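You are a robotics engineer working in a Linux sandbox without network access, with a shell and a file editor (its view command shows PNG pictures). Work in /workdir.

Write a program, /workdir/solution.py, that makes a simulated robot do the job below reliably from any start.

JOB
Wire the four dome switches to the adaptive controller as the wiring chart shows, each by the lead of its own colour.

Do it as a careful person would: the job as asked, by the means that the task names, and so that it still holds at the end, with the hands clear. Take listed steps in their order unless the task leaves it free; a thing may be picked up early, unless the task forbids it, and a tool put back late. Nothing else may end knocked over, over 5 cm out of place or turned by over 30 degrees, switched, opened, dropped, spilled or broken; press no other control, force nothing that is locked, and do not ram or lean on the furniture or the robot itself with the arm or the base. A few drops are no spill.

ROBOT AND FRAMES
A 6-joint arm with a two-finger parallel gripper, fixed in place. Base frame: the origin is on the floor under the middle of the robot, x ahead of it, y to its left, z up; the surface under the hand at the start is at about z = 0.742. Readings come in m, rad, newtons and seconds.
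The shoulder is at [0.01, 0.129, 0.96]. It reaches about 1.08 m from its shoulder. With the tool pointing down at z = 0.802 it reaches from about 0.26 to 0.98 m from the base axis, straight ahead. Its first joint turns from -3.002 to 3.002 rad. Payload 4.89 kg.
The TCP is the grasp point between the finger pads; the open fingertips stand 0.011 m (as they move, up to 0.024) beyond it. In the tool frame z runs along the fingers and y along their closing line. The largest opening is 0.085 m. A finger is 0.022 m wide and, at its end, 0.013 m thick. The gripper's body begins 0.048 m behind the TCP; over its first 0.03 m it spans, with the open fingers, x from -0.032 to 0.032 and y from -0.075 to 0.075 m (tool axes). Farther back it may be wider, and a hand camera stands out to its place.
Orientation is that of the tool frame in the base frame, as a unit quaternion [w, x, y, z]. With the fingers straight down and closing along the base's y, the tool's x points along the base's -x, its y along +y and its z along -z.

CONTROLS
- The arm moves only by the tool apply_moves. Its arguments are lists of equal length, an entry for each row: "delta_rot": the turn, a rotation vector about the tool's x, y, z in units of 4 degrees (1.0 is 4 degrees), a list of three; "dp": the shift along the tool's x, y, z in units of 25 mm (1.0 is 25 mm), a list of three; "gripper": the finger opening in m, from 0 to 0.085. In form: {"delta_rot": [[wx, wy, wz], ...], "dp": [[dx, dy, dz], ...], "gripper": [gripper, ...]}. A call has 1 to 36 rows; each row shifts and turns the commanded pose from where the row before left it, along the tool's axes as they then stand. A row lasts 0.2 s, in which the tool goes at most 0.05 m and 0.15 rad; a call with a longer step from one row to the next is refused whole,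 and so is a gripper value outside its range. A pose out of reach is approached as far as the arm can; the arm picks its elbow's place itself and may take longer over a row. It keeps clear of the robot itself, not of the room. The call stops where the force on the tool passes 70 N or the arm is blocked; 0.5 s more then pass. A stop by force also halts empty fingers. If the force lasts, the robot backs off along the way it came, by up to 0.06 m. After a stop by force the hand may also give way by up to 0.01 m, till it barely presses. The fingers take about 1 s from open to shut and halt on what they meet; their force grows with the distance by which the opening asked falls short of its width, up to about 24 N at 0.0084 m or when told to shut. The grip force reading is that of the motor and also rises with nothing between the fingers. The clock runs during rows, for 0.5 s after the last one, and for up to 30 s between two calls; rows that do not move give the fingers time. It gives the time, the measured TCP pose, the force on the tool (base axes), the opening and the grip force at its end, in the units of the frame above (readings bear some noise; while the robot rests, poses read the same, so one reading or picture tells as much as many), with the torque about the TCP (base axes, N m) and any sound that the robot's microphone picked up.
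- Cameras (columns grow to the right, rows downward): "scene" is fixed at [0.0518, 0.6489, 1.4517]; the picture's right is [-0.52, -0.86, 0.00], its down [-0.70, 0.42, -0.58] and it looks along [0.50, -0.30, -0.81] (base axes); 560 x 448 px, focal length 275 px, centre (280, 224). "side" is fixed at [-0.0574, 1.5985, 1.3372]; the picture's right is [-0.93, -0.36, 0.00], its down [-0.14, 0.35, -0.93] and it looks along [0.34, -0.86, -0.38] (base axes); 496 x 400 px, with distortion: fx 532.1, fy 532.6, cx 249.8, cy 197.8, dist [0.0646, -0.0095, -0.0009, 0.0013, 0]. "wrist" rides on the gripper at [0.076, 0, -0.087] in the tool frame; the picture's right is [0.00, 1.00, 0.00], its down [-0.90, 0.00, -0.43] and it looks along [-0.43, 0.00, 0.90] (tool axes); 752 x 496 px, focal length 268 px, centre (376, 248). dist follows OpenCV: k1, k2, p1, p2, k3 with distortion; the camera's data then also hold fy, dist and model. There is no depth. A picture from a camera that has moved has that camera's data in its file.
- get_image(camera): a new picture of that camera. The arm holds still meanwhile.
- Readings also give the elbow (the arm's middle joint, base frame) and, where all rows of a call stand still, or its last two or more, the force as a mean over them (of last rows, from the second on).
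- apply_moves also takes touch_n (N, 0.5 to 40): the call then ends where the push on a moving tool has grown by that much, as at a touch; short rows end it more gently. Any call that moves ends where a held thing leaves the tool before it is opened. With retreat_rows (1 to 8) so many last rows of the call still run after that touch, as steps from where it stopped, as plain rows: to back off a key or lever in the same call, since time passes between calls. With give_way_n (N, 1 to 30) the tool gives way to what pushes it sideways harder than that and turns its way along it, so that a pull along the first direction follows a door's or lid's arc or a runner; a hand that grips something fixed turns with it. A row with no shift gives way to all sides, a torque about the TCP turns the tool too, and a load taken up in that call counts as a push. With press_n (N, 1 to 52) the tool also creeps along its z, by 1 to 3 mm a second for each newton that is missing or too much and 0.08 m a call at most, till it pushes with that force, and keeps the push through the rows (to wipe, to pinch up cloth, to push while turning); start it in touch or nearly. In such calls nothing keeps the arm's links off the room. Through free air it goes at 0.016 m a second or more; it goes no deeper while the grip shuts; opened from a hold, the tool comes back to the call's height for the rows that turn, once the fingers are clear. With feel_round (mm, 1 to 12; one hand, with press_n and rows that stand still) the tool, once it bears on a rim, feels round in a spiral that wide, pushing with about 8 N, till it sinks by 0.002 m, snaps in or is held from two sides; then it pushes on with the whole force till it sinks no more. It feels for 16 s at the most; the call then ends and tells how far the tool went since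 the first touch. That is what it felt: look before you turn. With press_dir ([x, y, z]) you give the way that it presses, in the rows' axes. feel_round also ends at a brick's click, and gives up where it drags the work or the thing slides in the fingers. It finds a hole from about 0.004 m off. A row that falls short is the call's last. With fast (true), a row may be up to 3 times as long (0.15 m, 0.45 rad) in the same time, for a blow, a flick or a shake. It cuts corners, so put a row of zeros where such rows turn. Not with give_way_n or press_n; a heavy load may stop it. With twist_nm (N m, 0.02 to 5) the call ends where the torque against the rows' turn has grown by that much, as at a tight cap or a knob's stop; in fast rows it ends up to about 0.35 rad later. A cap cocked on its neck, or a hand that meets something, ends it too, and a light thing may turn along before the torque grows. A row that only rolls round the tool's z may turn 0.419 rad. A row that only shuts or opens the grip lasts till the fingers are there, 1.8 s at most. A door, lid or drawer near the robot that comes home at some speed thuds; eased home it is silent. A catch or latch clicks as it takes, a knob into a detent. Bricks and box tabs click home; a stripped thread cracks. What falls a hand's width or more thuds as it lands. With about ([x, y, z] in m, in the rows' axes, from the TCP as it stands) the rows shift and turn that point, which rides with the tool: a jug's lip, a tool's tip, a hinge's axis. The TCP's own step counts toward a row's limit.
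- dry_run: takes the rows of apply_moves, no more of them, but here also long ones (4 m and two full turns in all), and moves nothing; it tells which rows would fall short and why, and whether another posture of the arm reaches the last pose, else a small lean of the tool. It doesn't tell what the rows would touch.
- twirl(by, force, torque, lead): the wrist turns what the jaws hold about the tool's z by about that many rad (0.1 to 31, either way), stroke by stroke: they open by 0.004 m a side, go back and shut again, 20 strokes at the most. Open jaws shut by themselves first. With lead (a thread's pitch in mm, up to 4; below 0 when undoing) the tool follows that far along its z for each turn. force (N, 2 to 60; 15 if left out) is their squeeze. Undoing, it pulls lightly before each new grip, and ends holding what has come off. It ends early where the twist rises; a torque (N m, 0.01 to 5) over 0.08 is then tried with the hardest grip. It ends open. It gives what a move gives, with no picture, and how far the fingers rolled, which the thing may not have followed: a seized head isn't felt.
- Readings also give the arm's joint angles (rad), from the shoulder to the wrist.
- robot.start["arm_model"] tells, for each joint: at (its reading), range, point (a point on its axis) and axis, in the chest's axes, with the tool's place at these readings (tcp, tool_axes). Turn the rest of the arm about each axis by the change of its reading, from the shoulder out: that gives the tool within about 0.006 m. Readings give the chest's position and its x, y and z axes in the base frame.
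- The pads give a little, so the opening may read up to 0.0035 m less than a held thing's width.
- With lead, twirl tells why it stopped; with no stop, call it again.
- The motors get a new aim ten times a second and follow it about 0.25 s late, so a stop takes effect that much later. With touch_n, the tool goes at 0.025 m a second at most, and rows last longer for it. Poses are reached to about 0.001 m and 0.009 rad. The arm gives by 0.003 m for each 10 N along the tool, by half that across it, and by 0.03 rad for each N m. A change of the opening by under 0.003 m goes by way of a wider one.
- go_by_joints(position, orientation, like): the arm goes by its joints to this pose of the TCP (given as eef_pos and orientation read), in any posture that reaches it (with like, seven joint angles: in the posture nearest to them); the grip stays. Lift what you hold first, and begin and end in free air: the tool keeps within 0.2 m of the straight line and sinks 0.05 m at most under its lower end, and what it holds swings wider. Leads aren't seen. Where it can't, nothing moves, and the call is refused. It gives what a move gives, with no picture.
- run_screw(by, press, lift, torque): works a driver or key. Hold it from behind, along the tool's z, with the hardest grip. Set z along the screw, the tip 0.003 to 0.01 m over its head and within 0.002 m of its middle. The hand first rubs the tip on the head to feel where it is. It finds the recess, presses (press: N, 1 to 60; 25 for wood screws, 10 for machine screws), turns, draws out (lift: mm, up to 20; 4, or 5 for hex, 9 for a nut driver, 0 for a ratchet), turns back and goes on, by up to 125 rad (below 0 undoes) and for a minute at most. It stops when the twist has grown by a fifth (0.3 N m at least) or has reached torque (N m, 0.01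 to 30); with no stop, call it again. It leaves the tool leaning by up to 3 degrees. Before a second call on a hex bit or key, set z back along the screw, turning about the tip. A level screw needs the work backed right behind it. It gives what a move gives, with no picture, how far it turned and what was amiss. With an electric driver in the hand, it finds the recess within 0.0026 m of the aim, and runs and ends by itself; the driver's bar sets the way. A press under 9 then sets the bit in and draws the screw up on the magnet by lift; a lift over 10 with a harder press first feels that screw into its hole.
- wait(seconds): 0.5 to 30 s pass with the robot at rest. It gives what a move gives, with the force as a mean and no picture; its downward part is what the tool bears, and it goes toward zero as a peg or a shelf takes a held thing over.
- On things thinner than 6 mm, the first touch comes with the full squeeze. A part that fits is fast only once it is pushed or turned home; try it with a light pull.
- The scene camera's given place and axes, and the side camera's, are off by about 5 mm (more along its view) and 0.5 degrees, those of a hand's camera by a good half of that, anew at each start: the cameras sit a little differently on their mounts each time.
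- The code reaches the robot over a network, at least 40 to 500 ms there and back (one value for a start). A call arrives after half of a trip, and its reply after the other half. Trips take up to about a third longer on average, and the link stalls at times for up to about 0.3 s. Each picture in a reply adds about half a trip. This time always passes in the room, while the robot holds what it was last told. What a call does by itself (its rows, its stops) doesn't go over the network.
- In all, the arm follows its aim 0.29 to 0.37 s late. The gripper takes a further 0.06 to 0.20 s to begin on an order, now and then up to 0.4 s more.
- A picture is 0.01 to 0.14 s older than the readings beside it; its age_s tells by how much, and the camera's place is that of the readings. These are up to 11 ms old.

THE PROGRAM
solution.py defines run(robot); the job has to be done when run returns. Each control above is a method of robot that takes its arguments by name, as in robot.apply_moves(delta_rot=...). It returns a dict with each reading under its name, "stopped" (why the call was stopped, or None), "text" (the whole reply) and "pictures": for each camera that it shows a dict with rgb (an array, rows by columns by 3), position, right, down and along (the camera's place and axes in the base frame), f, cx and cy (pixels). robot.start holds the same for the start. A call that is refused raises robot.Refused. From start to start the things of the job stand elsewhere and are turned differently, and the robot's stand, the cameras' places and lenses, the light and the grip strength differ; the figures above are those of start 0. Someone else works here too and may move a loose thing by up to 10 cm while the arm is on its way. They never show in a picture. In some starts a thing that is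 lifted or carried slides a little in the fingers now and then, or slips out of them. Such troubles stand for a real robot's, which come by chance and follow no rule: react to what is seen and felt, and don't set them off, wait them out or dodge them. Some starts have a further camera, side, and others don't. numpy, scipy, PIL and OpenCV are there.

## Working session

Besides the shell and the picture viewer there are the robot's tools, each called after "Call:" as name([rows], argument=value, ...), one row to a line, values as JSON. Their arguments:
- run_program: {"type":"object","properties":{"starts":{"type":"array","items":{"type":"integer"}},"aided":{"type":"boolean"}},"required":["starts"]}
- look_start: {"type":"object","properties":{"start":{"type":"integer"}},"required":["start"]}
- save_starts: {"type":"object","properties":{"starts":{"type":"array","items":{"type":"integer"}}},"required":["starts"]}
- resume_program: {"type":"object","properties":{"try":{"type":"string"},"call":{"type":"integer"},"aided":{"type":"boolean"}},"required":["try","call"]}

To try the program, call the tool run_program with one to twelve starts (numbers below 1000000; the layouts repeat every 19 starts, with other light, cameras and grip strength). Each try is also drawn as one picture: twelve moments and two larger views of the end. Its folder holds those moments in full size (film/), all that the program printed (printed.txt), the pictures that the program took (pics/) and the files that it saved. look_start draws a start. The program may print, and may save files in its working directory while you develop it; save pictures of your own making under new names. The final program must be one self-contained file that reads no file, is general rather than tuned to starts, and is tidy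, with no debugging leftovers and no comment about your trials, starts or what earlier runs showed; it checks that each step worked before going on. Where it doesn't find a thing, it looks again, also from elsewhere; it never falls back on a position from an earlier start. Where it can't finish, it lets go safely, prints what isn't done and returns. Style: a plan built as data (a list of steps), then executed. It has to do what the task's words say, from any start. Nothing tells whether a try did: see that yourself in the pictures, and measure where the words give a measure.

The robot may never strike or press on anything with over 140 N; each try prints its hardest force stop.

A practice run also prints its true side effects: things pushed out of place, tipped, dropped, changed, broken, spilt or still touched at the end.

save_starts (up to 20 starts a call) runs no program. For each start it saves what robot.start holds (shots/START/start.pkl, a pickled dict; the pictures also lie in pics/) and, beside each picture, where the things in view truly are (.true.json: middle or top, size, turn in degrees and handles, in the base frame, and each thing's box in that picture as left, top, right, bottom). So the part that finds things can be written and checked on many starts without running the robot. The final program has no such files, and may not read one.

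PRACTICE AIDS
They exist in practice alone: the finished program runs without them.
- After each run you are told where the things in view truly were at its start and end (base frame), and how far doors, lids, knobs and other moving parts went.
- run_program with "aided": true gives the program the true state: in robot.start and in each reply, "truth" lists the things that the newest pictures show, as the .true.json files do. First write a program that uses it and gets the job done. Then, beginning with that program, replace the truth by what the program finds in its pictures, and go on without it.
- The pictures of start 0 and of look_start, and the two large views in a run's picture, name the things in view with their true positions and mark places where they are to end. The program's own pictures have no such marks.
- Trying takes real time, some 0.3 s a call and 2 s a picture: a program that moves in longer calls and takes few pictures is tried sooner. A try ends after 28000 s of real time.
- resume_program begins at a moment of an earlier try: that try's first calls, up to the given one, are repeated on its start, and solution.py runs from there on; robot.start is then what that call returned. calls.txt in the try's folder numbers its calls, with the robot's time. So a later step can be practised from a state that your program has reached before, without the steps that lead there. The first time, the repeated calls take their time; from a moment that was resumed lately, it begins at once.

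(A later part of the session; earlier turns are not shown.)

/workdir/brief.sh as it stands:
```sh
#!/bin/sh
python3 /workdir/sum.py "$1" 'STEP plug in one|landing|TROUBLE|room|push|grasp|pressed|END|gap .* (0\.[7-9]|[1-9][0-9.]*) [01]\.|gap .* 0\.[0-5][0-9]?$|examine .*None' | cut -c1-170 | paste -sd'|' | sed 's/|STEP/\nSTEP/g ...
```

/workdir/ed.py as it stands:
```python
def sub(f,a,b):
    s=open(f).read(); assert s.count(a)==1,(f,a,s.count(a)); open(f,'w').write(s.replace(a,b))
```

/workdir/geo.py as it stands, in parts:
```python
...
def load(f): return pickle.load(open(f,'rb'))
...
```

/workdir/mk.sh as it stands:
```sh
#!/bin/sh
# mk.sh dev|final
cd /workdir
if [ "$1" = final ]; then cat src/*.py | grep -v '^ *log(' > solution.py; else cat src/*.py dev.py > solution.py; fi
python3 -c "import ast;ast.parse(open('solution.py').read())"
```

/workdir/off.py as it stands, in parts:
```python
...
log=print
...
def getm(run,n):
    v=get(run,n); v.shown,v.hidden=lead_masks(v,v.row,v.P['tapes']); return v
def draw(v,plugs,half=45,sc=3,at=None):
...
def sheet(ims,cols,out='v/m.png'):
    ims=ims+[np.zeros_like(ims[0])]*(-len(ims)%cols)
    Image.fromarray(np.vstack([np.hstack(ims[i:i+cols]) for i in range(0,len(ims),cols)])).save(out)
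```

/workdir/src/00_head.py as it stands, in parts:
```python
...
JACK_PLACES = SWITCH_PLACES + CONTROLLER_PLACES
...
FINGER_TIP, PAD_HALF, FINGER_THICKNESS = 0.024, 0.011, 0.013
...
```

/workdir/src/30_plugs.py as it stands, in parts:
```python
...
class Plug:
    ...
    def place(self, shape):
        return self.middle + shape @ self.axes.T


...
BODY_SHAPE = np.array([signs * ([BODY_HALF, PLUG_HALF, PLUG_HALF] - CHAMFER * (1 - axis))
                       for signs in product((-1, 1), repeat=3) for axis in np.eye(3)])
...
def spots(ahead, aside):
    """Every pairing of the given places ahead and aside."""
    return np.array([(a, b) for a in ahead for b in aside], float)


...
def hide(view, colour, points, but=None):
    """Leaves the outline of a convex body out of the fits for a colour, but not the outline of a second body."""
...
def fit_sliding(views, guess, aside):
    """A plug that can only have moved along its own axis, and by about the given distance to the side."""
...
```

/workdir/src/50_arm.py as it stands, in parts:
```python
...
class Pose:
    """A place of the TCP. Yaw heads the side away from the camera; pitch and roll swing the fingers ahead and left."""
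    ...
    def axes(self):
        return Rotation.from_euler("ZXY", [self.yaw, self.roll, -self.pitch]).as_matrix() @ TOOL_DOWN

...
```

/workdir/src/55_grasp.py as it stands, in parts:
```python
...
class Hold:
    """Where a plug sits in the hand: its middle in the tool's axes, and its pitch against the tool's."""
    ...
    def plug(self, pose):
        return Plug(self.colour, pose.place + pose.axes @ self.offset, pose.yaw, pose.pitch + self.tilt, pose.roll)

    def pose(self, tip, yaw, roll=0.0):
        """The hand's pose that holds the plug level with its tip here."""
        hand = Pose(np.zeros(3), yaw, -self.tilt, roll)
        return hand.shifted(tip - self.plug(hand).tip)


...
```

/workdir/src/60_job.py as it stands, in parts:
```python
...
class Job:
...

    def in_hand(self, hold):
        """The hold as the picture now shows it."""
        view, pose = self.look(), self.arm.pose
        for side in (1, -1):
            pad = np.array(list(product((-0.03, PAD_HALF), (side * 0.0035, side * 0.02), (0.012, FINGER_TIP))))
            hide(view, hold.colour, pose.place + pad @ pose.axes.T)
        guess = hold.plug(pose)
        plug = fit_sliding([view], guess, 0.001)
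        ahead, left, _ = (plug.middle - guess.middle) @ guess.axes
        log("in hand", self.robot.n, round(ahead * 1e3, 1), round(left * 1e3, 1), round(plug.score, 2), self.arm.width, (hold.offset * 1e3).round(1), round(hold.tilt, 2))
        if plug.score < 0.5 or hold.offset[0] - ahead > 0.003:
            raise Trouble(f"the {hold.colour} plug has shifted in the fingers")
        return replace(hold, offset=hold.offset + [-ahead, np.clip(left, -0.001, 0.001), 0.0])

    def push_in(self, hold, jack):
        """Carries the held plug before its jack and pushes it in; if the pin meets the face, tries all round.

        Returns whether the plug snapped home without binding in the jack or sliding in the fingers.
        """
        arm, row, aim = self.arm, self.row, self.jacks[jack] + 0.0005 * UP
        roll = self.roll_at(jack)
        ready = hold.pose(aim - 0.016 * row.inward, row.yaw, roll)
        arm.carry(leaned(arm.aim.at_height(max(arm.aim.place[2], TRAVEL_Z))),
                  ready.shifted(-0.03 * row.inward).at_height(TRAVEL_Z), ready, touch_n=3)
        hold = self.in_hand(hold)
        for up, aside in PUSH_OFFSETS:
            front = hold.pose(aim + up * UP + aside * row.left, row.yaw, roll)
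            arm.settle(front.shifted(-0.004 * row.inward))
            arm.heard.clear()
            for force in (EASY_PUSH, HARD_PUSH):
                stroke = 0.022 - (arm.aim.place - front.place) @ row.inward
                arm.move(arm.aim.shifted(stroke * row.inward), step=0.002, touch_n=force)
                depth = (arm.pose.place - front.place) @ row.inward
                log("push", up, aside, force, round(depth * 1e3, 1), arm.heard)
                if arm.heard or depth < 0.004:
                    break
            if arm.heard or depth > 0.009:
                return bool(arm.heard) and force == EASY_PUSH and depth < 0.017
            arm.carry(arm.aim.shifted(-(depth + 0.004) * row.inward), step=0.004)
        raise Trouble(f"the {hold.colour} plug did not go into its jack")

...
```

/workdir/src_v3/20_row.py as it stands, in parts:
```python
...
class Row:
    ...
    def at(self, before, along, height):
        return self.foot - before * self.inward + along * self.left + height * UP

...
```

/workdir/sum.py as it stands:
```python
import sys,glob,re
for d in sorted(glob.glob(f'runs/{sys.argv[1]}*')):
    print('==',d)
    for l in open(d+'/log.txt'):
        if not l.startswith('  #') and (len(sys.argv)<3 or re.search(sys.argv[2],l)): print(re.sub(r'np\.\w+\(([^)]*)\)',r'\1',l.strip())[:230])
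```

```bash
cd /workdir; sed -i "s/s\/ \\\\\[snap/s\/|last push[^|]*\/\/g; s\/ \\\\[snap/" brief.sh; for s in 5005 3003 4004 6006 7007 9009; do ./brief.sh 021_start$s | sed 's/|last push[^|]*//g; s/|END.*//'; done; grep -E "^(push|pressed|gap|in hand)" runs/021_start5005/log.txt | cut -c1-60 | tr '\n' '|'
```

```text
== runs/021_start5005
yellow lead|g(4.0, -0.0, 0.7708, 0.0)|landing 0 0.17 -0.108 0.17|P 14.2s|g(0.0, -0.0, 0.7686, 0.0)|P 13.2s|g(0.0, -0.0, 0.767, 0.0)|landing 1 0.1 -0.198 -0.08|P 14.1s|gap 114 red 1 0.1 0.87|grasp (0.0, 0.024, 17.6, -0.0, 0.767, 0.0)|P 14.6s|g(0.0, -0.0, 0.7679, 0.0)|landing 5 0.15 -0.21 -0.21|P 13.0s|g(0.0, -0.0, 0.767, 0.0)|P 20.9s|pressed []|g(0.0, -0.0, 0.767, 0.0)|landing 6 0.15 -0.24 -0.24|P 14.6s|g(0.0, -0.0, 0.7683, 0.0)|P 13.5s
== runs/021_start3003
yellow lead|grasp None|grasp None|room 0 [(20, 'sweep_out', 0), (20, 'sweep_out', 0)]|g(0.5, -0.1, 0.7688, 0.0)|landing 0 0.1 -0.048 0.37|P 14.5s|grasp (0.003, 0.019, 1.0, -0.0, 0.767, 0.0)|P 14.5s|g(0.0, -0.0, 0.767, 0.0)|landing 1 0.11 -0.198 -0.27|P 7.3 []|push 0.0 0.0 22 8.7 []|push 0.0022 0.0 14 -0.3 []|push -0.0022 0.0 14 7.1 []|push -0.0022 0.0 22 8.4 []|push 0.0044 0.0 14 -0.6 []|push 0.0 0.002 14 -0.2 []|push 0.0 -0.002 14 6.9 []|push 0.0 -0.002 22 9.4 []|gap 161 red 1 4.4 0.87|presseds|g(0.0, -0.0, 0.7687, 0.0)|P 13.2s|g(0.0, -0.0, 0.768, 0.0)|landing 5 0.15 -0.21 -0.22|P 11.4 []|push 0.0 0.0 22 13.3s|pressed []|g(0.0, -0.0, 0.767, 0.0)|P 14.7s|g(0.0, -0.0, 0.767, 0.0)|landing 6 0.15 -0.24 -0.24|P 14.3s|g(0.0, -0.0, 0.767, 0.0)|P 13.9s
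== runs/021_start4004
blue lead|grasp None|grasp None|room 0 [(20, 'sweep_out', 0), (20, 'sweep_out', 0), (20, 'sweep_out', 0), (20, 'sweep_out', 0)]|grasp None|g(7.0, -0.0, 0.7708, 0.0)|landing 2 0.1 0.168 -0.22|P 11.6 []|push 0.0 0.0 22 13.1s|pressed []|g(0.0, 0.0, 0.7694, 0.0)|P 0.2 []|push 0.0022 0.0 14 13.1s|g(0.0, -0.0, 0.7687, 0.0)|landing 0 0.2 -0.088 1.1|P 12.0 []|push 0.0 0.0 22 13.8s|pressed []|grasp (0.003, 0.019, 14.8, -0.0, 0.7708, 0.024)|P 12.5s|g(0.0, -0.0, 0.7681, 0.0)|landing 1 0.15 -0.188 -0.31|P 13.9s|g(0.0, -0.0, 0.7684, 0.0)|P 9.0 []|push 0.0 0.0 22 13.7s|pressed []|g(0.0, -0.0, 0.7685, 0.0)|landing 6 0.15 -0.24 -0.24|P 13.0s|g(0.0, -0.0, 0.7697, 0.0)|P 13.0s
== runs/021_start6006
yellow lead|grasp None|grasp None|room 0 [(16, 'move_aside', 0.077), (20, 'move_aside', 0.095), (20, 'sweep_out', 0), (20, 'sweep_out', 0), (20, 'sweep_out', 0), (20, 'sweep_out', 0)]|g(0.0, 0.0, 0.7713, 0.0)|landing 0 0.1 -0.128 -0.26|P 12.7s|g(0.0, -0.0, 0.767, 0.0)|P 13.5s|g(0.0, 0.0, 0.767, 0.0)|landing 1 0.12 -0.198 -0.28|P 13.6s|g(0.0, -0.0, 0.767, 0.0)|P 14.4s|g(0.0, -0.0, 0.767, 0.0)|landing 5 0.15 -0.24 -0.23|P 14.3s|g(0.0, -0.0, 0.767, 0.0)|TROUBLE the fingers were held up beside the plug|g(0.0, -0.0, 0.767, 0.0)|P 14.3s|g(0.0, -0.0, 0.7688, 0.0)|landing 6 0.15 -0.24 -0.24|P 12.7s|g(0.0, -0.0, 0.767, 0.0)|P 14.5s
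== runs/021_start7007
yellow lead|grasp (0.0, 0.024, 2.1, -0.3, 0.7692, 0.0)|landing 0 0.11 -0.128 -0.28|P 1.3 []|push 0.0022 0.0 14 0.8 []|push -0.0022 0.0 14 10.4 []|push -0.0022 0.0 22 10.4 []|gap 76 yellow 0 3.9 0.89|presseds|g(0.0, -0.0, 0.7671, 0.0)|P 9.6 []|push 0.0 0.0 22 13.1s|pressed []|grasp (0.003, 0.019, 1.0, 0.0, 0.7677, 0.0)|landing 5 0.13 -0.24 -0.21|P 1.1 []|push 0.0022 0.0 14 0.7 []|push -0.0022 0.0 14 9.0 []|push -0.0022 0.0 22 10.8 []|gap 165 blue 5 4.0 0.94|presseds|g(0.0, -0.0, 0.767, 0.0)|P 14.0s|g(0.0, -0.0, 0.767, 0.0)|landing 1 0.15 -0.188 -0.31|P 13.2s|g(0.0, -0.0, 0.7678, 0.0)|P 13.1s|g(0.0, -0.0, 0.767, 0.0)|landing 6 0.15 -0.24 -0.24|P 14.3s|g(0.0, -0.0, 0.767, 0.0)|P 13.8s
== runs/021_start9009
yellow lead|g(0.0, -0.0, 0.7687, 0.0)|landing 0 0.2 -0.048 0.23|P 13.1s|examine 71 yellow None|TROUBLE no loose yellow plug is in view|g(4.0, -0.0, 0.7708, 0.0)|P 12.4s|grasp (0.008, 0.019, 6.0, -0.0, 0.7678, 0.0)|landing 5 0.12 -0.24 -0.21|P 12.3s|g(0.0, -0.0, 0.7687, 0.0)|P 12.8s|g(16.0, -0.0, 0.7708, 0.036)|landing 1 0.15 -0.188 -0.31|P -0.9 []|push 0.0022 0.0 14 12.0s|g(16.0, -0.0, 0.7708, 0.036)|P 13.1s|g(0.0, -0.0, 0.767, 0.0)|landing 6 0.15 -0.24 -0.24|P 13.9s|g(0.0, -0.0, 0.7685, 0.0)|P 13.5s|gap 273 red 1 0.2 0.78|gap 281 red 8 0.2 0.92
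in hand 53 -0.5 0.4 0.94 0.012 [-3.8  0.  23.3] -0.0|push 0.0 0.0 14 14.2 ['heard: snap']|gap 60 yellow 0 -1.8 0.88|in hand 75 -1.4 0.5 0.99 0.0121 [-3.6 -0.  18.1] -0.03|push 0.0 0.0 14 13.2 ['heard: snap']|gap 84 yellow 4 -1.2 1.0|in hand 106 -0.8 0.5 0.96 0.0122 [-2.7  0.  20.3] -0.0|push 0.0 0.0 14 14.1 ['heard: snap']|gap 114 red 1 0.1 0.87|in hand 129 -0.0 0.5 1.0 0.0118 [ 0.1 -0.  20.9] -0.0|push 0.0 0.0 14 14.6 ['heard: snap']|gap 137 red 8 -1.6 0.98|in hand 159 -0.8 0.8 1.0 0.012 [-3.1 -0.  18.3] 0.0|push 0.0 0.0 14 13.0 ['heard: snap']|gap 169 blue 5 -0.5 0.99|in hand 184 6.7 0.1 0.87 0.012 [-3.8 -0.  18.6] -0.0|push 0.0 0.0 14 20.9 ['heard: snap']|gap 194 blue 2 -1.0 0.87|pressed []|gap 206 blue 2 -1.2 0.88|in hand 227 -0.0 0.5 1.0 0.0122 [-3.8  0.  19.2] 0.0|push 0.0 0.0 14 14.6 ['heard: snap']|gap 237 green 6 -2.1 0.99|in hand 252 -1.1 0.8 0.95 0.012 [-4.6 -0.  19.1] -0.0|push 0.0 0.0 14 13.5 ['heard: snap']|gap 262 green 3 -0.3 0.86|gap 264 yellow 0 -1.7 0.86|gap 266 red 1 -1.7 0.86|gap 268 yellow 4 -0.2 0.99|gap 270 blue 5 -0.9 0.98|gap 272 green 6 -1.9 0.99|gap 274 red 8 -1.4 0.99|gap 276 blue 2 -1.1 0.86|gap 278 green 3 -1.8 0.86|
```

```bash
cd /workdir && cat > t_ih.py <<'E'
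exec(open('off.py').read())
cases=[]
for f in sorted(glob.glob('runs/0[12][8901]_*/log.txt')):
    run=f.split('/')[1]
    if run<'018': continue
    L=open(f).read().split('\n')
    for i,l in enumerate(L):
        m=re.match(r'in hand (\d+) (\S+) (\S+) (\S+) (\S+) \[(.*)\] (\S+)',l)
        if not m: continue
        P=[x for x in L[i:i+90] if x.startswith(('push','gap','TROUBLE'))]
        k=next((j for j,x in enumerate(P) if not x.startswith('push')),None)
        if k is None or not P[k].startswith('gap'): continue
        cases.append((run,int(m[1]),float(m[2]),float(m[4]),np.array([float(x) for x in m[6].split()])/1e3,float(m[7]),P[k].split()[2],int(P[k].split()[3]),float(P[k-1].split()[4]),'snap' in P[k-1]))
pickle.dump(cases,open('v/ih.pkl','wb'))
print(len(cases),np.percentile([c[2] for c in cases],[0,5,25,50,75,95,100]))
big=[c for c in cases if abs(c[2])>3]
for c in big: print(c[0],c[1],c[2],c[3],c[6:])
ims=[]
for c in big[:6]:
    v=getm(c[0],c[1]); pose=Pose(v.P['pose'][0],*v.P['pose'][1]); g=Hold(c[6],c[4],c[5]).plug(pose)
    ims.append(draw(v,[g],half=60,sc=2))
sheet(ims,6)
E
python3 t_ih.py
```

```text
344 [-3.   -1.9  -1.1  -0.45  0.3   1.5   9.3 ]
018_start48 107 7.3 0.92 ('yellow', 0, 21.0, True)
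018_start48 185 9.3 0.99 ('blue', 2, 20.3, False)
018_start48 252 8.6 0.94 ('green', 3, 20.3, True)
019_start126 73 7.6 0.96 ('blue', 2, 20.2, False)
019_start126 257 7.2 0.9 ('green', 3, 20.7, False)
019_start131 163 4.7 0.9 ('red', 1, 13.8, False)
019_start131 251 6.6 0.97 ('green', 3, 20.1, True)
021_start5005 184 6.7 0.87 ('blue', 2, 20.9, True)
```

View /workdir/v/m.png

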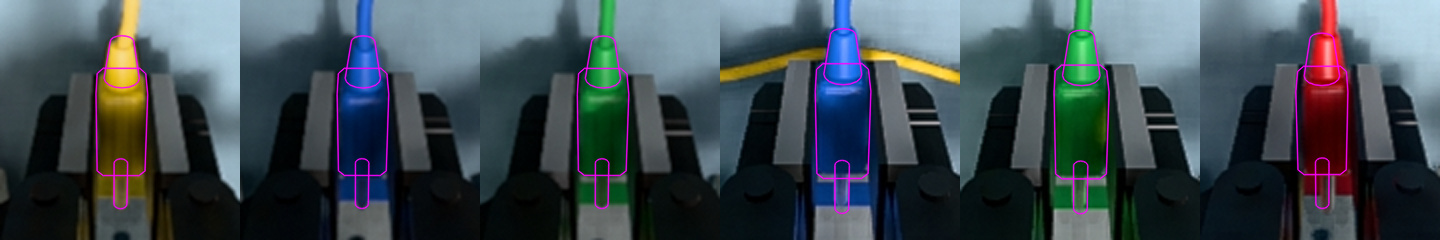

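```bash
cd /workdir && cat > t_ih2.py <<'E'
exec(open('off.py').read())
cases=[c for c in pickle.load(open('v/ih.pkl','rb')) if c[7]<4]
out=[]
for c in cases:
    v=getm(c[0],c[1]); pose=Pose(v.P['pose'][0],*v.P['pose'][1]); hold=Hold(c[6],c[4],c[5]); g=hold.plug(pose); row=v.row
    for side in (1, -1):
        pad = np.array(list(product((-0.03, PAD_HALF), (side * 0.0035, side * 0.02), (0.012, FINGER_TIP))))
        hide(v, hold.colour, pose.place + pad @ pose.axes.T)
    stripe=np.array([row.at(0.0,JACK_PLACES[c[7]]+a,h) for a,h in spots((-0.032,0.032),(0.0,0.02))])
    hide(v,hold.colour,stripe,but=g.place(BODY_SHAPE))
    p=fit_sliding([v],g,0.001); a=((p.middle-g.middle)@g.axes)[0]*1e3
    out.append((c[2],a,c[8]-c[2],c[9],p.score,c[3]))
o=np.array(out); ok=o[:,3]==1
print('new',np.percentile(o[:,1],[0,5,25,50,75,95,100]).round(1),'score',np.percentile(o[:,4],[0,5,50]).round(2))
for k,n in ((0,'old'),(1,'new')):
    e=(o[:,2]+o[:,k])[ok]; print(n,np.percentile(e,[0,5,25,50,75,95,100]).round(1),e.std().round(2))
print('none',o[ok,2].std().round(2))
print(o[o[:,0]>3].round(1))
E
python3 t_ih2.py
```

```text
new [-3.  -1.9 -1.1 -0.4  0.2  0.8  2.4] score [0.75 0.98 1.  ]
old [11.4 12.8 13.4 13.9 14.3 15.1 21. ] 1.26
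new [11.5 12.7 13.3 13.7 14.2 14.8 15.5] 0.67
none 0.84
[[ 7.3 -0.2 13.7  1.   1.   0.9]
 [ 9.3  0.3 11.   0.   1.   1. ]
 [ 8.6  0.7 11.7  1.   1.   0.9]
 [ 7.6 -0.3 12.6  0.   1.   1. ]
 [ 7.2 -0.4 13.5  0.   1.   0.9]
 [ 4.7  0.3  9.1  0.   1.   0.9]
 [ 6.6  1.6 13.5  1.   1.   1. ]
 [ 6.7  0.2 14.2  1.   1.   0.9]]
```

```bash
cd /workdir && python3 - <<'E'
from ed import sub
f='src/60_job.py'
sub(f,'''    def in_hand(self, hold):
        """The hold as the picture now shows it."""
''','''    def in_hand(self, hold, jack):
        """The hold as the picture now shows it, with the pads and the coloured stripe under the jack left out."""
''')
sub(f,'''        guess = hold.plug(pose)
        plug = fit_sliding([view], guess, 0.001)
''','''        guess = hold.plug(pose)
        stripe = [self.row.at(0.0, JACK_PLACES[jack] + aside, up) for aside, up in spots((-0.032, 0.032), (0.0, 0.02))]
        hide(view, hold.colour, stripe, but=guess.place(BODY_SHAPE))
        plug = fit_sliding([view], guess, 0.001)
''')
sub(f,'hold = self.in_hand(hold)','hold = self.in_hand(hold, jack)')
E
cat > t_dz.py <<'E'
import glob,re
import numpy as np
R=[]
for f in sorted(glob.glob('runs/0[12][8901]_*/log.txt')):
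    if f<'runs/018': continue
    L=open(f).read().split('\n'); first=False
    for i,l in enumerate(L):
        if l.startswith('STEP'): first='one end' in l
        m=re.match(r'in hand (\d+) (\S+) (\S+) (\S+) (\S+) \[(.*)\] (\S+)',l)
        if not m: continue
        j=next((j for j in range(i,len(L)) if L[j].startswith('push')),None)
        P=[]
        for x in L[i+1:]:
            if x.startswith(('gap','TROUBLE','last')): break
            if x.startswith('push'): P.append(x.split())
        if not P: continue
        pa,pb=(np.array(eval(re.search(r'p=(\[.*?\])',L[k])[1])) for k in (j-2,j-1))
        off=[float(x) for x in m[6].split()]
        R.append((first,float(m[2]),off[0],off[2],float(m[7]),float(m[5])*1e3,(pb-pa)[2]*1e3,(pb-pa)[1]*1e3,float(P[0][4]),'snap' in ' '.join(P[0]),float(P[-1][1])*1e3,f[5:-8]))
A=np.array([r[:-1] for r in R],float)
for first in (1,0):
    a=A[A[:,0]==first]
    for name,s in (('smooth',a[:,9]==1),('stall',(a[:,9]==0)&(a[:,8]>5)&(a[:,8]<17)),('miss',a[:,8]<5)):
        b=a[s]; print(first,name,len(b),'ahead,offx,offz,tilt,w,dz,dy',b[:,1:8].mean(0).round(2),'sd',b[:,1:8].std(0).round(2))
for r in R:
    if r[8]<5: print(np.round(r[:-1],2),r[-1])
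E
python3 t_dz.py
```

```text
1 smooth 140 ahead,offx,offz,tilt,w,dz,dy [-0.4  -3.22 19.4  -0.02 12.01 -0.39  0.15] sd [1.13 1.01 1.23 0.05 0.16 0.66 0.42]
1 stall 23 ahead,offx,offz,tilt,w,dz,dy [-0.27 -3.08 19.55 -0.02 11.97 -1.14  0.03] sd [1.59 1.1  1.12 0.1  0.18 0.98 0.47]
1 miss 10 ahead,offx,offz,tilt,w,dz,dy [-0.32 -2.48 19.62  0.04 11.98  0.32  0.27] sd [1.22 1.63 1.14 0.1  0.15 0.96 0.58]
0 smooth 157 ahead,offx,offz,tilt,w,dz,dy [-0.35 -3.   19.14  0.   11.98 -0.21  0.25] sd [1.4  1.01 0.95 0.02 0.13 0.66 0.47]
0 stall 7 ahead,offx,offz,tilt,w,dz,dy [ 0.37 -3.89 19.69  0.02 11.93  0.09  0.04] sd [1.21 1.48 0.51 0.03 0.14 1.06 0.41]
0 miss 5 ahead,offx,offz,tilt,w,dz,dy [-1.400e-01 -4.440e+00  1.990e+01 -1.000e-02  1.196e+01  3.600e-01
  0.000e+00] sd [1.76 2.69 1.4  0.05 0.28 0.87 0.28]
[ 1.   -0.9  -3.2  20.3   0.04 12.2   0.5   0.   -1.1   0.    2.2 ] 018_start38
[ 1.00e+00  1.50e+00 -3.70e+00  1.88e+01  1.00e-02  1.20e+01 -1.00e-01
  0.00e+00  6.00e-01  0.00e+00 -2.20e+00] 018_start40
[ 0.    2.6  -9.7  18.4  -0.02 11.5   0.6  -0.2   3.6   0.   -2.2 ] 018_start44
[ 1.  -1.5 -1.  18.9 -0.  12.1  0.4 -0.3  0.2  0.  -4.4] 018_start44
[ 1.  -0.6 -2.8 19.   0.  11.9  0.4  0.2 -1.5  0.   2.2] 018_start48
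[ 1.   -0.7  -2.6  18.9   0.03 11.7   1.9  -0.2   2.5   0.    2.2 ] 018_start52
[ 0.   -1.8  -3.2  18.8   0.03 12.2   1.6   0.3   1.4   0.    2.2 ] 019_start123
[ 1.00e+00  1.50e+00 -4.10e+00  1.87e+01  1.00e-02  1.20e+01 -5.00e-01
 -1.00e-01  9.00e-01  0.00e+00 -2.20e+00] 020_start135
[ 0.    0.4  -2.4  22.4  -0.09 12.3  -0.9  -0.4   2.2   0.   -2.2 ] 020_start139
[ 1.  -0.2 -3.1 19.3  0.  12.2 -1.3  1.7  1.4  0.  -2.2] 020_start158
[ 0.   -2.3  -2.8  19.8   0.06 11.9  -0.3   0.   -1.    0.    2.2 ] 021_start11011
[ 0.00e+00  4.00e-01 -4.10e+00  2.01e+01 -1.00e-02  1.19e+01  8.00e-01
  3.00e-01  2.00e-01  0.00e+00  2.20e+00] 021_start4004
[ 1.   0.7  1.8 22.5  0.3 12.   1.   0.7  1.3  0.  -2.2] 021_start7007
[ 1.  -0.4 -2.6 19.2 -0.1 11.8 -0.7  0.   1.1  0.  -2.2] 021_start7007
[ 1.   -2.6  -3.5  20.6   0.06 11.9   1.6   0.7  -0.9   0.    2.2 ] 021_start9009
```

```bash
cd /workdir && cp -r src src_v4 && ./mk.sh final && wc -l solution.py && grep -nE "\blog\b|open\(|pickle|truth|start [0-9]|trial|debug|TODO" solution.py; python3 - <<'E'
import ast,re
s=open('/workdir/solution.py').read()
print('triple blanks',[s[:m.start()].count('\n') for m in re.finditer(r'\n{4,}',s)])
print('tight defs',[s[:m.start()].count('\n') for m in re.finditer(r'[^\n]\n\n(def|class|@|# ---)',s)])
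E
grep -n "^#" solution.py | cut -c1-130; grep -n -A22 "def in_hand" solution.py; grep -n -A12 "def press_home" solution.py; tail -42 solution.py
```

```text
1308 solution.py
triple blanks []
tight defs [43, 126, 224, 288, 513, 664, 1252]
16:# The row of boxes (m). Places along it count from the controller's middle, to the left.
25:# What the hand keeps out of: (reaches this far before the row, from and to along it, height).
29:# A plug (m). Places along it count from the middle of its body, toward the pin.
33:# The arm (m).
44:# ---------------------------------------------------------------- pictures
127:# ---------------------------------------------------------------- the row of boxes
225:# ---------------------------------------------------------------- the wiring chart
289:# ---------------------------------------------------------------- plugs and cables
514:# ---------------------------------------------------------------- the arm
665:# ---------------------------------------------------------------- taking hold
792:# ---------------------------------------------------------------- the job
794:# Hand poses before the row: (before, along, height, yaw, pitch).
1253:# ---------------------------------------------------------------- the plan
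1110:    def in_hand(self, hold, jack):
1111-        """The hold as the picture now shows it, with the pads and the coloured stripe under the jack left out."""
1112-        view, pose = self.look(), self.arm.pose
1113-        for side in (1, -1):
1114-            pad = np.array(list(product((-0.03, PAD_HALF), (side * 0.0035, side * 0.02), (0.012, FINGER_TIP))))
1115-            hide(view, hold.colour, pose.place + pad @ pose.axes.T)
1116-        guess = hold.plug(pose)
1117-        stripe = [self.row.at(0.0, JACK_PLACES[jack] + aside, up) for aside, up in spots((-0.032, 0.032), (0.0, 0.02))]
1118-        hide(view, hold.colour, stripe, but=guess.place(BODY_SHAPE))
1119-        plug = fit_sliding([view], guess, 0.001)
1120-        ahead, left, _ = (plug.middle - guess.middle) @ guess.axes
1121-        if plug.score < 0.5 or hold.offset[0] - ahead > 0.003:
1122-            raise Trouble(f"the {hold.colour} plug has shifted in the fingers")
1123-        return replace(hold, offset=hold.offset + [-ahead, np.clip(left, -0.001, 0.001), 0.0])
1124-
1125-    def push_in(self, hold, jack):
1126-        """Carries the held plug before its jack and pushes it in; if the pin meets the face, tries all round.
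1127-
1128-        Returns whether the plug snapped home without binding in the jack or sliding in the fingers.
1129-        """
1130-        arm, row, aim = self.arm, self.row, self.jacks[jack] + 0.0005 * UP
1131-        roll = self.roll_at(jack)
1132-        ready = hold.pose(aim - 0.016 * row.inward, row.yaw, roll)
1165:    def press_home(self, colour, jack, gap):
1166-        """Takes a plug that stands out of its jack and pushes it in."""
1167-        self.take_seated(colour, jack, gap)
1168-        self.arm.move(self.arm.aim.shifted((gap + 0.008) * self.row.inward), step=0.002, touch_n=20)
1169-        self.let_go_pushing()
1170-
1171-    def secure(self, colour, jack, in_doubt=False):
1172-        """Makes sure that a plug is all the way in its jack. One that stands out or is in doubt is pressed home."""
1173-        for limit in (-np.inf if in_doubt else SEATED_GAP, SEATED_GAP, 2 * SEATED_GAP, None):
1174-            gap = self.gap_at(colour, jack)
1175-            if gap is None:
1176-                self.seated.pop(jack, None)
1177-                raise Trouble(f"no {colour} plug shows in the jack")
            Step("find the tape on the bench", job.locate_tapes, vital=True),
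            Step("find the leads", job.order_leads, vital=True)]


def wiring_plan(job):
    """Plugs in every end that is not yet in, and then looks all the jacks over from left to right."""
    ends = [(colour, jack) for colour in COLOURS for jack in job.wiring[colour]]
    ends.sort(key=lambda end: -JACK_PLACES[end[1]])
    return ([Step(f"plug in {what} of the {colour} lead", partial(job.plug_in, colour, count))
             for colour in job.order for count, what in ((1, "one end"), (2, "both ends"))]
            + [Step(f"seat the {colour} plug in {'its switch' if jack < len(SWITCH_PLACES) else 'the controller'}",
                    partial(job.secure, colour, jack)) for colour, jack in ends])


def execute(job, plan):
    """Carries out the steps in turn and returns the names of those that are not done."""
    undone = []
    for number, step in enumerate(plan):
        try:
            step.action()
        except (Trouble, job.robot.Refused) as trouble:
            print(f"could not {step.name}: {trouble}")
            job.let_go()
            if step.vital:
                return undone + [later.name for later in plan[number:]]
            undone.append(step.name)
    return undone


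def run(robot):
    job = Job(robot)
    undone = execute(job, looking_plan(job)) and execute(job, looking_plan(job))
    if undone:
        undone.append("wire the switches")
    else:
        for _ in range(3):
            undone = execute(job, wiring_plan(job))
            if len(job.checked) == 2 * len(COLOURS):
                undone = []
                break
    undone += execute(job, [Step("draw the hand clear", job.withdraw)])
    print("not done: " + "; ".join(undone) if undone else "all four switches are wired as the chart shows")
```

```bash
cd /workdir && python3 - <<'E'
from ed import sub
sub('src/60_job.py','''        for limit in (-np.inf if in_doubt''','''        self.checked.discard(jack)
        for limit in (-np.inf if in_doubt''')
E
./mk.sh final; md5sum solution.py; python3 -c "print([(s,s%19) for s in (20007,20027,20047,20067,20087,20107,20127,20147,20167,20187,20207,20227)])"
```

```text
78759ebbe984ad34b90f88cacb47af75  solution.py
[(20007, 0), (20027, 1), (20047, 2), (20067, 3), (20087, 4), (20107, 5), (20127, 6), (20147, 7), (20167, 8), (20187, 9), (20207, 10), (20227, 11)]
```

Call:
run_program(starts=[20007,20027,20047,20067,20087,20107,20127,20147,20167,20187])

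```text
start 20007: the program ran to its end; ended at 733 s after 325 calls; force stops 0; side effects: none; picture: runs/022_start20007/film.png
truly, at the start (base frame, m): green lead middle [0.38, 0.595, 0.744]; green plug middle [0.349, 0.786, 0.748], turned -76.0 degrees; green plug middle [0.411, 0.403, 0.748], turned -83.0 degrees; red lead middle [0.286, 0.594, 0.744]; red plug middle [0.261, 0.786, 0.748], turned -93.0 degrees; red plug middle [0.312, 0.402, 0.748], turned -94.0 degrees; blue lead middle [0.329, 0.525, 0.744]; blue plug middle [0.323, 0.72, 0.748], turned -100.0 degrees; blue plug middle [0.316, 0.333, 0.748], turned -65.0 degrees; yellow lead middle [0.421, 0.509, 0.744]; yellow plug middle [0.412, 0.703, 0.748], turned -111.0 degrees; yellow plug middle [0.429, 0.315, 0.748], turned -64.0 degrees; blue screwdriver middle [0.335, 0.19, 0.757], turned 0.0 degrees
truly, at the end (base frame, m): green lead middle [0.371, 0.441, 0.755]; green plug middle [0.463, 0.525, 0.774], turned -9.0 degrees; green plug middle [0.463, 0.333, 0.774], turned -17.0 degrees; red lead middle [0.37, 0.569, 0.757]; red plug middle [0.463, 0.647, 0.774], turned 30.0 degrees; red plug middle [0.463, 0.465, 0.774], turned 2.0 degrees; blue lead middle [0.366, 0.495, 0.755]; blue plug middle [0.463, 0.403, 0.774], turned 111.0 degrees; blue plug middle [0.463, 0.555, 0.774], turned 128.0 degrees; yellow lead middle [0.365, 0.654, 0.755]; yellow plug middle [0.463, 0.717, 0.774], turned -80.0 degrees; yellow plug middle [0.463, 0.585, 0.774], turned 101.0 degrees; encoder roller middle [0.506, 0.197, 0.76], turned -90.0 degrees; encoder roller middle [0.506, 0.146, 0.76], turned -90.0 degrees; blue screwdriver middle [0.335, 0.19, 0.757], turned 0.0 degrees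; brass idler roller middle [0.5, 0.095, 0.76], turned -90.0 degrees
blue lead: the plug slipped from the fingers
all four switches are wired as the chart shows

start 20027: the program ran to its end; ended at 704 s after 323 calls; force stops 0; side effects: none; picture: runs/022_start20027/film.png
truly, at the start (base frame, m): green lead middle [0.358, 0.574, 0.744]; green plug middle [0.358, 0.768, 0.748], turned -85.0 degrees; green plug middle [0.359, 0.38, 0.748], turned -92.0 degrees; red lead middle [0.441, 0.541, 0.744]; red plug middle [0.403, 0.73, 0.748], turned -100.0 degrees; red plug middle [0.479, 0.352, 0.748], turned -87.0 degrees; blue lead middle [0.432, 0.6, 0.745]; blue plug middle [0.457, 0.793, 0.748], turned -87.0 degrees; blue plug middle [0.394, 0.41, 0.748], turned 176.0 degrees; yellow lead middle [0.529, 0.724, 0.744]; yellow plug middle [0.523, 0.918, 0.748], turned -112.0 degrees; yellow plug middle [0.534, 0.53, 0.748], turned -65.0 degrees; blue screwdriver middle [0.435, 0.29, 0.757], turned 0.0 degrees; encoder roller middle [0.606, 0.297, 0.76], turned -90.0 degrees; encoder roller middle [0.606, 0.246, 0.76], turned -90.0 degrees; trackball housing middle [0.445, 0.17, 0.762], turned -90.0 degrees
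truly, at the end (base frame, m): green lead middle [0.471, 0.543, 0.758]; green plug middle [0.563, 0.433, 0.774], turned -134.0 degrees; green plug middle [0.563, 0.625, 0.774], turned -2.0 degrees; red lead middle [0.467, 0.662, 0.756]; red plug middle [0.563, 0.565, 0.774], turned -71.0 degrees; red plug middle [0.563, 0.747, 0.774], turned -83.0 degrees; blue lead middle [0.465, 0.593, 0.756]; blue plug middle [0.563, 0.503, 0.774], turned 108.0 degrees; blue plug middle [0.563, 0.655, 0.774], turned -23.0 degrees; yellow lead middle [0.461, 0.757, 0.754]; yellow plug middle [0.563, 0.685, 0.774], turned -144.0 degrees; yellow plug middle [0.563, 0.817, 0.774], turned -90.0 degrees; encoder roller middle [0.606, 0.297, 0.76], turned -90.0 degrees; encoder roller middle [0.606, 0.246, 0.76], turned -90.0 degrees; blue screwdriver middle [0.435, 0.29, 0.757], turned 0.0 degrees; brass idler roller middle [0.6, 0.195, 0.76], turned -90.0 degrees
all four switches are wired as the chart shows

start 20047: the program ran to its end; ended at 659 s after 302 calls; force stops 0; side effects: none; picture: runs/022_start20047/film.png
truly, at the start (base frame, m): green lead middle [0.364, 0.588, 0.745]; green plug middle [0.41, 0.776, 0.748], turned -85.0 degrees; green plug middle [0.307, 0.404, 0.748], turned -167.0 degrees; red lead middle [0.348, 0.552, 0.744]; red plug middle [0.351, 0.744, 0.748], turned -108.0 degrees; red plug middle [0.341, 0.36, 0.748], turned -86.0 degrees; blue lead middle [0.369, 0.422, 0.744]; blue plug middle [0.408, 0.612, 0.748], turned -99.0 degrees; blue plug middle [0.328, 0.232, 0.748], turned -88.0 degrees; yellow lead middle [0.472, 0.469, 0.744]; yellow plug middle [0.466, 0.663, 0.748], turned -112.0 degrees; yellow plug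 middle [0.477, 0.275, 0.748], turned -65.0 degrees; encoder roller middle [0.556, 0.148, 0.76], turned -90.0 degrees; encoder roller middle [0.556, 0.097, 0.76], turned -90.0 degrees; brass idler roller middle [0.55, 0.046, 0.76], turned -90.0 degrees; roller rest middle [0.562, 0.055, 0.751], turned -90.0 degrees
truly, at the end (base frame, m): green lead middle [0.42, 0.393, 0.758]; green plug middle [0.513, 0.283, 0.774], turned 174.0 degrees; green plug middle [0.513, 0.475, 0.774], turned 50.0 degrees; red lead middle [0.419, 0.516, 0.755]; red plug middle [0.513, 0.597, 0.774], turned 164.0 degrees; red plug middle [0.513, 0.415, 0.774], turned -107.0 degrees; blue lead middle [0.415, 0.443, 0.755]; blue plug middle [0.513, 0.353, 0.774], turned -114.0 degrees; blue plug middle [0.513, 0.505, 0.774], turned 64.0 degrees; yellow lead middle [0.415, 0.593, 0.755]; yellow plug middle [0.513, 0.667, 0.774], turned -106.0 degrees; yellow plug middle [0.513, 0.535, 0.774], turned 97.0 degrees; encoder roller middle [0.556, 0.148, 0.76], turned -90.0 degrees; encoder roller middle [0.556, 0.097, 0.76], turned -90.0 degrees; blue screwdriver middle [0.385, 0.14, 0.757], turned 0.0 degrees; brass idler roller middle [0.55, 0.046, 0.76], turned -90.0 degrees
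all four switches are wired as the chart shows

start 20067: the program ran to its end; ended at 637 s after 299 calls; force stops 0; side effects: none; picture: runs/022_start20067/film.png
truly, at the start (base frame, m): green lead middle [0.349, 0.617, 0.744]; green plug middle [0.344, 0.811, 0.748], turned -84.0 degrees; green plug middle [0.353, 0.423, 0.748], turned -91.0 degrees; red lead middle [0.415, 0.631, 0.744]; red plug middle [0.415, 0.825, 0.748], turned -100.0 degrees; red plug middle [0.414, 0.437, 0.748], turned -85.0 degrees; blue lead middle [0.501, 0.654, 0.744]; blue plug middle [0.54, 0.844, 0.748], turned -114.0 degrees; blue plug middle [0.46, 0.464, 0.748], turned -87.0 degrees; yellow lead middle [0.495, 0.543, 0.745]; yellow plug middle [0.489, 0.737, 0.748], turned 12.0 degrees; yellow plug middle [0.498, 0.349, 0.748], turned -37.0 degrees; red ball middle [0.636, 0.127, 0.775], turned 90.0 degrees; cross screw middle [0.572, 0.149, 0.758], turned 90.0 degrees; cross screw middle [0.572, 0.107, 0.758], turned 90.0 degrees; brass idler roller middle [0.6, 0.195, 0.76], turned -90.0 degrees
truly, at the end (base frame, m): green lead middle [0.47, 0.543, 0.759]; green plug middle [0.563, 0.433, 0.774], turned -97.0 degrees; green plug middle [0.563, 0.625, 0.774], turned 90.0 degrees; red lead middle [0.468, 0.666, 0.756]; red plug middle [0.563, 0.565, 0.774], turned 122.0 degrees; red plug middle [0.563, 0.747, 0.774], turned -101.0 degrees; blue lead middle [0.465, 0.592, 0.755]; blue plug middle [0.563, 0.503, 0.774], turned 69.0 degrees; blue plug middle [0.563, 0.655, 0.774], turned 98.0 degrees; yellow lead middle [0.462, 0.763, 0.754]; yellow plug middle [0.563, 0.685, 0.774], turned -116.0 degrees; yellow plug middle [0.563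, 0.817, 0.774], turned -90.0 degrees; encoder roller middle [0.606, 0.297, 0.76], turned -90.0 degrees; encoder roller middle [0.606, 0.246, 0.76], turned -90.0 degrees; blue screwdriver middle [0.435, 0.29, 0.757], turned 0.0 degrees; brass idler roller middle [0.6, 0.195, 0.76], turned -90.0 degrees
all four switches are wired as the chart shows

start 20087: the program ran to its end; ended at 654 s after 281 calls; force stops 0; side effects: none; picture: runs/022_start20087/film.png
truly, at the start (base frame, m): green lead middle [0.324, 0.622, 0.745]; green plug middle [0.335, 0.816, 0.748], turned -121.0 degrees; green plug middle [0.314, 0.429, 0.748], turned -90.0 degrees; red lead middle [0.306, 0.506, 0.744]; red plug middle [0.282, 0.699, 0.748], turned -100.0 degrees; red plug middle [0.334, 0.314, 0.748], turned -67.0 degrees; blue lead middle [0.391, 0.456, 0.744]; blue plug middle [0.399, 0.65, 0.748], turned -104.0 degrees; blue plug middle [0.382, 0.262, 0.748], turned -79.0 degrees; yellow lead middle [0.435, 0.502, 0.744]; yellow plug middle [0.456, 0.695, 0.748], turned -120.0 degrees; yellow plug middle [0.413, 0.31, 0.748], turned -73.0 degrees; blue screwdriver middle [0.385, 0.19, 0.757], turned 0.0 degrees
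truly, at the end (base frame, m): green lead middle [0.421, 0.442, 0.758]; green plug middle [0.513, 0.333, 0.774], turned 158.0 degrees; green plug middle [0.513, 0.525, 0.774], turned 20.0 degrees; red lead middle [0.42, 0.569, 0.756]; red plug middle [0.513, 0.647, 0.774], turned 171.0 degrees; red plug middle [0.513, 0.465, 0.774], turned -41.0 degrees; blue lead middle [0.415, 0.493, 0.754]; blue plug middle [0.513, 0.403, 0.774], turned -85.0 degrees; blue plug middle [0.513, 0.555, 0.774], turned 117.0 degrees; yellow lead middle [0.424, 0.682, 0.754]; yellow plug middle [0.513, 0.585, 0.774], turned -121.0 degrees; yellow plug middle [0.513, 0.717, 0.774], turned -122.0 degrees; encoder roller middle [0.556, 0.197, 0.76], turned -90.0 degrees; encoder roller middle [0.556, 0.146, 0.76], turned -90.0 degrees; blue screwdriver middle [0.385, 0.19, 0.757], turned 0.0 degrees; brass idler roller middle [0.55, 0.095, 0.76], turned -90.0 degrees
all four switches are wired as the chart shows

start 20107: the program ran to its end; ended at 640 s after 276 calls; force stops 0; side effects: none; picture: runs/022_start20107/film.png
truly, at the start (base frame, m): green lead middle [0.354, 0.651, 0.744]; green plug middle [0.359, 0.845, 0.748], turned -87.0 degrees; green plug middle [0.35, 0.457, 0.748], turned -94.0 degrees; red lead middle [0.457, 0.654, 0.745]; red plug middle [0.5, 0.844, 0.748], turned -103.0 degrees; red plug middle [0.411, 0.466, 0.748], turned 175.0 degrees; blue lead middle [0.522, 0.506, 0.744]; blue plug middle [0.526, 0.7, 0.748], turned -103.0 degrees; blue plug middle [0.518, 0.313, 0.748], turned -77.0 degrees; yellow lead middle [0.458, 0.586, 0.744]; yellow plug middle [0.432, 0.777, 0.748], turned -113.0 degrees; yellow plug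 middle [0.481, 0.393, 0.748], turned -61.0 degrees; blue screwdriver middle [0.435, 0.24, 0.757], turned 0.0 degrees; encoder roller middle [0.606, 0.247, 0.76], turned -90.0 degrees
truly, at the end (base frame, m): green lead middle [0.471, 0.493, 0.759]; green plug middle [0.563, 0.383, 0.774], turned -98.0 degrees; green plug middle [0.563, 0.575, 0.774], turned -47.0 degrees; red lead middle [0.47, 0.617, 0.756]; red plug middle [0.563, 0.697, 0.774], turned -163.0 degrees; red plug middle [0.563, 0.515, 0.774], turned -102.0 degrees; blue lead middle [0.464, 0.539, 0.754]; blue plug middle [0.563, 0.453, 0.774], turned 47.0 degrees; blue plug middle [0.563, 0.605, 0.774], turned 88.0 degrees; yellow lead middle [0.461, 0.709, 0.754]; yellow plug middle [0.563, 0.635, 0.774], turned 56.0 degrees; yellow plug middle [0.563, 0.767, 0.774], turned -90.0 degrees; encoder roller middle [0.606, 0.247, 0.76], turned -90.0 degrees; encoder roller middle [0.606, 0.196, 0.76], turned -90.0 degrees; blue screwdriver middle [0.435, 0.24, 0.757], turned 0.0 degrees; brass idler roller middle [0.6, 0.145, 0.76], turned -90.0 degrees
all four switches are wired as the chart shows

start 20127: the program ran to its end; ended at 641 s after 287 calls; force stops 0; side effects: none; picture: runs/022_start20127/film.png
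truly, at the start (base frame, m): green lead middle [0.321, 0.508, 0.744]; green plug middle [0.312, 0.702, 0.748], turned -83.0 degrees; green plug middle [0.329, 0.315, 0.748], turned -90.0 degrees; red lead middle [0.425, 0.655, 0.744]; red plug middle [0.426, 0.849, 0.748], turned -101.0 degrees; red plug middle [0.423, 0.461, 0.748], turned -86.0 degrees; blue lead middle [0.495, 0.611, 0.744]; blue plug middle [0.49, 0.805, 0.748], turned -104.0 degrees; blue plug middle [0.498, 0.418, 0.748], turned -75.0 degrees; yellow lead middle [0.453, 0.492, 0.744]; yellow plug middle [0.494, 0.682, 0.748], turned -103.0 degrees; yellow plug middle [0.411, 0.303, 0.748], turned -68.0 degrees
truly, at the end (base frame, m): green lead middle [0.42, 0.492, 0.757]; green plug middle [0.513, 0.383, 0.774], turned -74.0 degrees; green plug middle [0.513, 0.575, 0.774], turned -23.0 degrees; red lead middle [0.419, 0.613, 0.755]; red plug middle [0.513, 0.515, 0.774], turned 118.0 degrees; red plug middle [0.513, 0.697, 0.774], turned 48.0 degrees; blue lead middle [0.417, 0.54, 0.753]; blue plug middle [0.513, 0.605, 0.774], turned -75.0 degrees; blue plug middle [0.513, 0.453, 0.774], turned 76.0 degrees; yellow lead middle [0.412, 0.715, 0.757]; yellow plug middle [0.513, 0.635, 0.774], turned 178.0 degrees; yellow plug middle [0.513, 0.767, 0.774], turned 42.0 degrees; encoder roller middle [0.556, 0.248, 0.76], turned -90.0 degrees; encoder roller middle [0.556, 0.197, 0.76], turned -90.0 degrees; blue screwdriver middle [0.385, 0.24, 0.757], turned 0.0 degrees; brass idler roller middle [0.55, 0.146, 0.76], turned -90.0 degrees
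all four switches are wired as the chart shows

start 20147: the program ran to its end; ended at 644 s after 278 calls; force stops 0; side effects: none; picture: runs/022_start20147/film.png
truly, at the start (base frame, m): green lead middle [0.39, 0.503, 0.744]; green plug middle [0.383, 0.697, 0.748], turned -84.0 degrees; green plug middle [0.397, 0.309, 0.748], turned -91.0 degrees; red lead middle [0.535, 0.656, 0.744]; red plug middle [0.498, 0.846, 0.748], turned -84.0 degrees; red plug middle [0.573, 0.466, 0.748], turned -72.0 degrees; blue lead middle [0.523, 0.492, 0.747]; blue plug middle [0.557, 0.684, 0.748], turned -118.0 degrees; blue plug middle [0.517, 0.298, 0.748], turned 156.0 degrees; yellow lead middle [0.517, 0.564, 0.745]; yellow plug middle [0.529, 0.756, 0.748], turned -99.0 degrees; yellow plug middle [0.517, 0.37, 0.748], turned 43.0 degrees; blue screwdriver middle [0.485, 0.24, 0.757], turned 0.0 degrees; encoder roller middle [0.656, 0.247, 0.76], turned -90.0 degrees; encoder roller middle [0.656, 0.196, 0.76], turned -90.0 degrees; trackball housing middle [0.495, 0.12, 0.762], turned -90.0 degrees
truly, at the end (base frame, m): green lead middle [0.52, 0.492, 0.759]; green plug middle [0.613, 0.383, 0.774], turned -160.0 degrees; green plug middle [0.613, 0.575, 0.774], turned -19.0 degrees; red lead middle [0.52, 0.616, 0.756]; red plug middle [0.613, 0.697, 0.774], turned -125.0 degrees; red plug middle [0.613, 0.515, 0.774], turned -32.0 degrees; blue lead middle [0.515, 0.541, 0.756]; blue plug middle [0.613, 0.453, 0.774], turned -17.0 degrees; blue plug middle [0.613, 0.605, 0.774], turned 162.0 degrees; yellow lead middle [0.518, 0.716, 0.755]; yellow plug middle [0.613, 0.767, 0.774], turned 90.0 degrees; yellow plug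 middle [0.613, 0.635, 0.774], turned 154.0 degrees; encoder roller middle [0.656, 0.247, 0.76], turned -90.0 degrees; encoder roller middle [0.656, 0.196, 0.76], turned -90.0 degrees; blue screwdriver middle [0.485, 0.24, 0.757], turned 0.0 degrees; brass idler roller middle [0.65, 0.145, 0.76], turned -90.0 degrees
all four switches are wired as the chart shows

start 20167: the program ran to its end; ended at 843 s after 387 calls; force stops 0; side effects: none; picture: runs/022_start20167/film.png
truly, at the start (base frame, m): green lead middle [0.313, 0.6, 0.744]; green plug middle [0.308, 0.794, 0.748], turned -84.0 degrees; green plug middle [0.317, 0.406, 0.748], turned -91.0 degrees; red lead middle [0.443, 0.49, 0.745]; red plug middle [0.484, 0.675, 0.749], turned 161.0 degrees; red plug middle [0.408, 0.301, 0.748], turned -54.0 degrees; blue lead middle [0.392, 0.61, 0.744]; blue plug middle [0.383, 0.804, 0.748], turned -99.0 degrees; blue plug middle [0.401, 0.417, 0.748], turned -73.0 degrees; yellow lead middle [0.466, 0.631, 0.745]; yellow plug middle [0.495, 0.82, 0.748], turned -155.0 degrees; yellow plug middle [0.431, 0.444, 0.748], turned -94.0 degrees; blue screwdriver middle [0.385, 0.24, 0.757], turned 0.0 degrees
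truly, at the end (base frame, m): green lead middle [0.421, 0.492, 0.758]; green plug middle [0.513, 0.383, 0.774], turned -155.0 degrees; green plug middle [0.513, 0.575, 0.774], turned -170.0 degrees; red lead middle [0.418, 0.616, 0.755]; red plug middle [0.513, 0.515, 0.774], turned -60.0 degrees; red plug middle [0.513, 0.697, 0.774], turned 99.0 degrees; blue lead middle [0.419, 0.545, 0.754]; blue plug middle [0.513, 0.605, 0.774], turned -83.0 degrees; blue plug middle [0.513, 0.453, 0.774], turned 138.0 degrees; yellow lead middle [0.411, 0.706, 0.754]; yellow plug middle [0.513, 0.635, 0.774], turned -48.0 degrees; yellow plug middle [0.513, 0.767, 0.774], turned -104.0 degrees; encoder roller middle [0.556, 0.247, 0.76], turned -90.0 degrees; encoder roller middle [0.556, 0.196, 0.76], turned -90.0 degrees; blue screwdriver middle [0.385, 0.24, 0.757], turned 0.0 degrees; brass idler roller middle [0.55, 0.145, 0.76], turned -90.0 degrees
blue lead: the blue plug did not go into its jack
all four switches are wired as the chart shows

start 20187: the program ran to its end; ended at 759 s after 344 calls; force stops 0; side effects: none; picture: runs/022_start20187/film.png
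truly, at the start (base frame, m): green lead middle [0.271, 0.694, 0.744]; green plug middle [0.289, 0.887, 0.748], turned -91.0 degrees; green plug middle [0.254, 0.501, 0.748], turned -98.0 degrees; red lead middle [0.381, 0.715, 0.745]; red plug middle [0.33, 0.902, 0.748], turned -158.0 degrees; red plug middle [0.432, 0.528, 0.748], turned -18.0 degrees; blue lead middle [0.391, 0.544, 0.746]; blue plug middle [0.402, 0.738, 0.748], turned -109.0 degrees; blue plug middle [0.408, 0.35, 0.748], turned 153.0 degrees; yellow lead middle [0.383, 0.621, 0.744]; yellow plug middle [0.371, 0.813, 0.748], turned -110.0 degrees; yellow plug middle [0.401, 0.428, 0.748], turned -2.0 degrees
truly, at the end (base frame, m): green lead middle [0.371, 0.544, 0.76]; green plug middle [0.463, 0.433, 0.774], turned -113.0 degrees; green plug middle [0.463, 0.625, 0.774], turned 73.0 degrees; red lead middle [0.366, 0.66, 0.757]; red plug middle [0.463, 0.747, 0.774], turned -111.0 degrees; red plug middle [0.463, 0.565, 0.774], turned -90.0 degrees; blue lead middle [0.365, 0.592, 0.756]; blue plug middle [0.463, 0.503, 0.774], turned -51.0 degrees; blue plug middle [0.463, 0.655, 0.774], turned -142.0 degrees; yellow lead middle [0.362, 0.762, 0.754]; yellow plug middle [0.463, 0.685, 0.774], turned 42.0 degrees; yellow plug middle [0.463, 0.817, 0.774], turned -91.0 degrees; encoder roller middle [0.506, 0.297, 0.76], turned -90.0 degrees; encoder roller middle [0.506, 0.246, 0.76], turned -90.0 degrees; blue screwdriver middle [0.335, 0.29, 0.757], turned 0.0 degrees; brass idler roller middle [0.5, 0.195, 0.76], turned -90.0 degrees
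red lead: the red plug did not go into its jack
all four switches are wired as the chart shows
```

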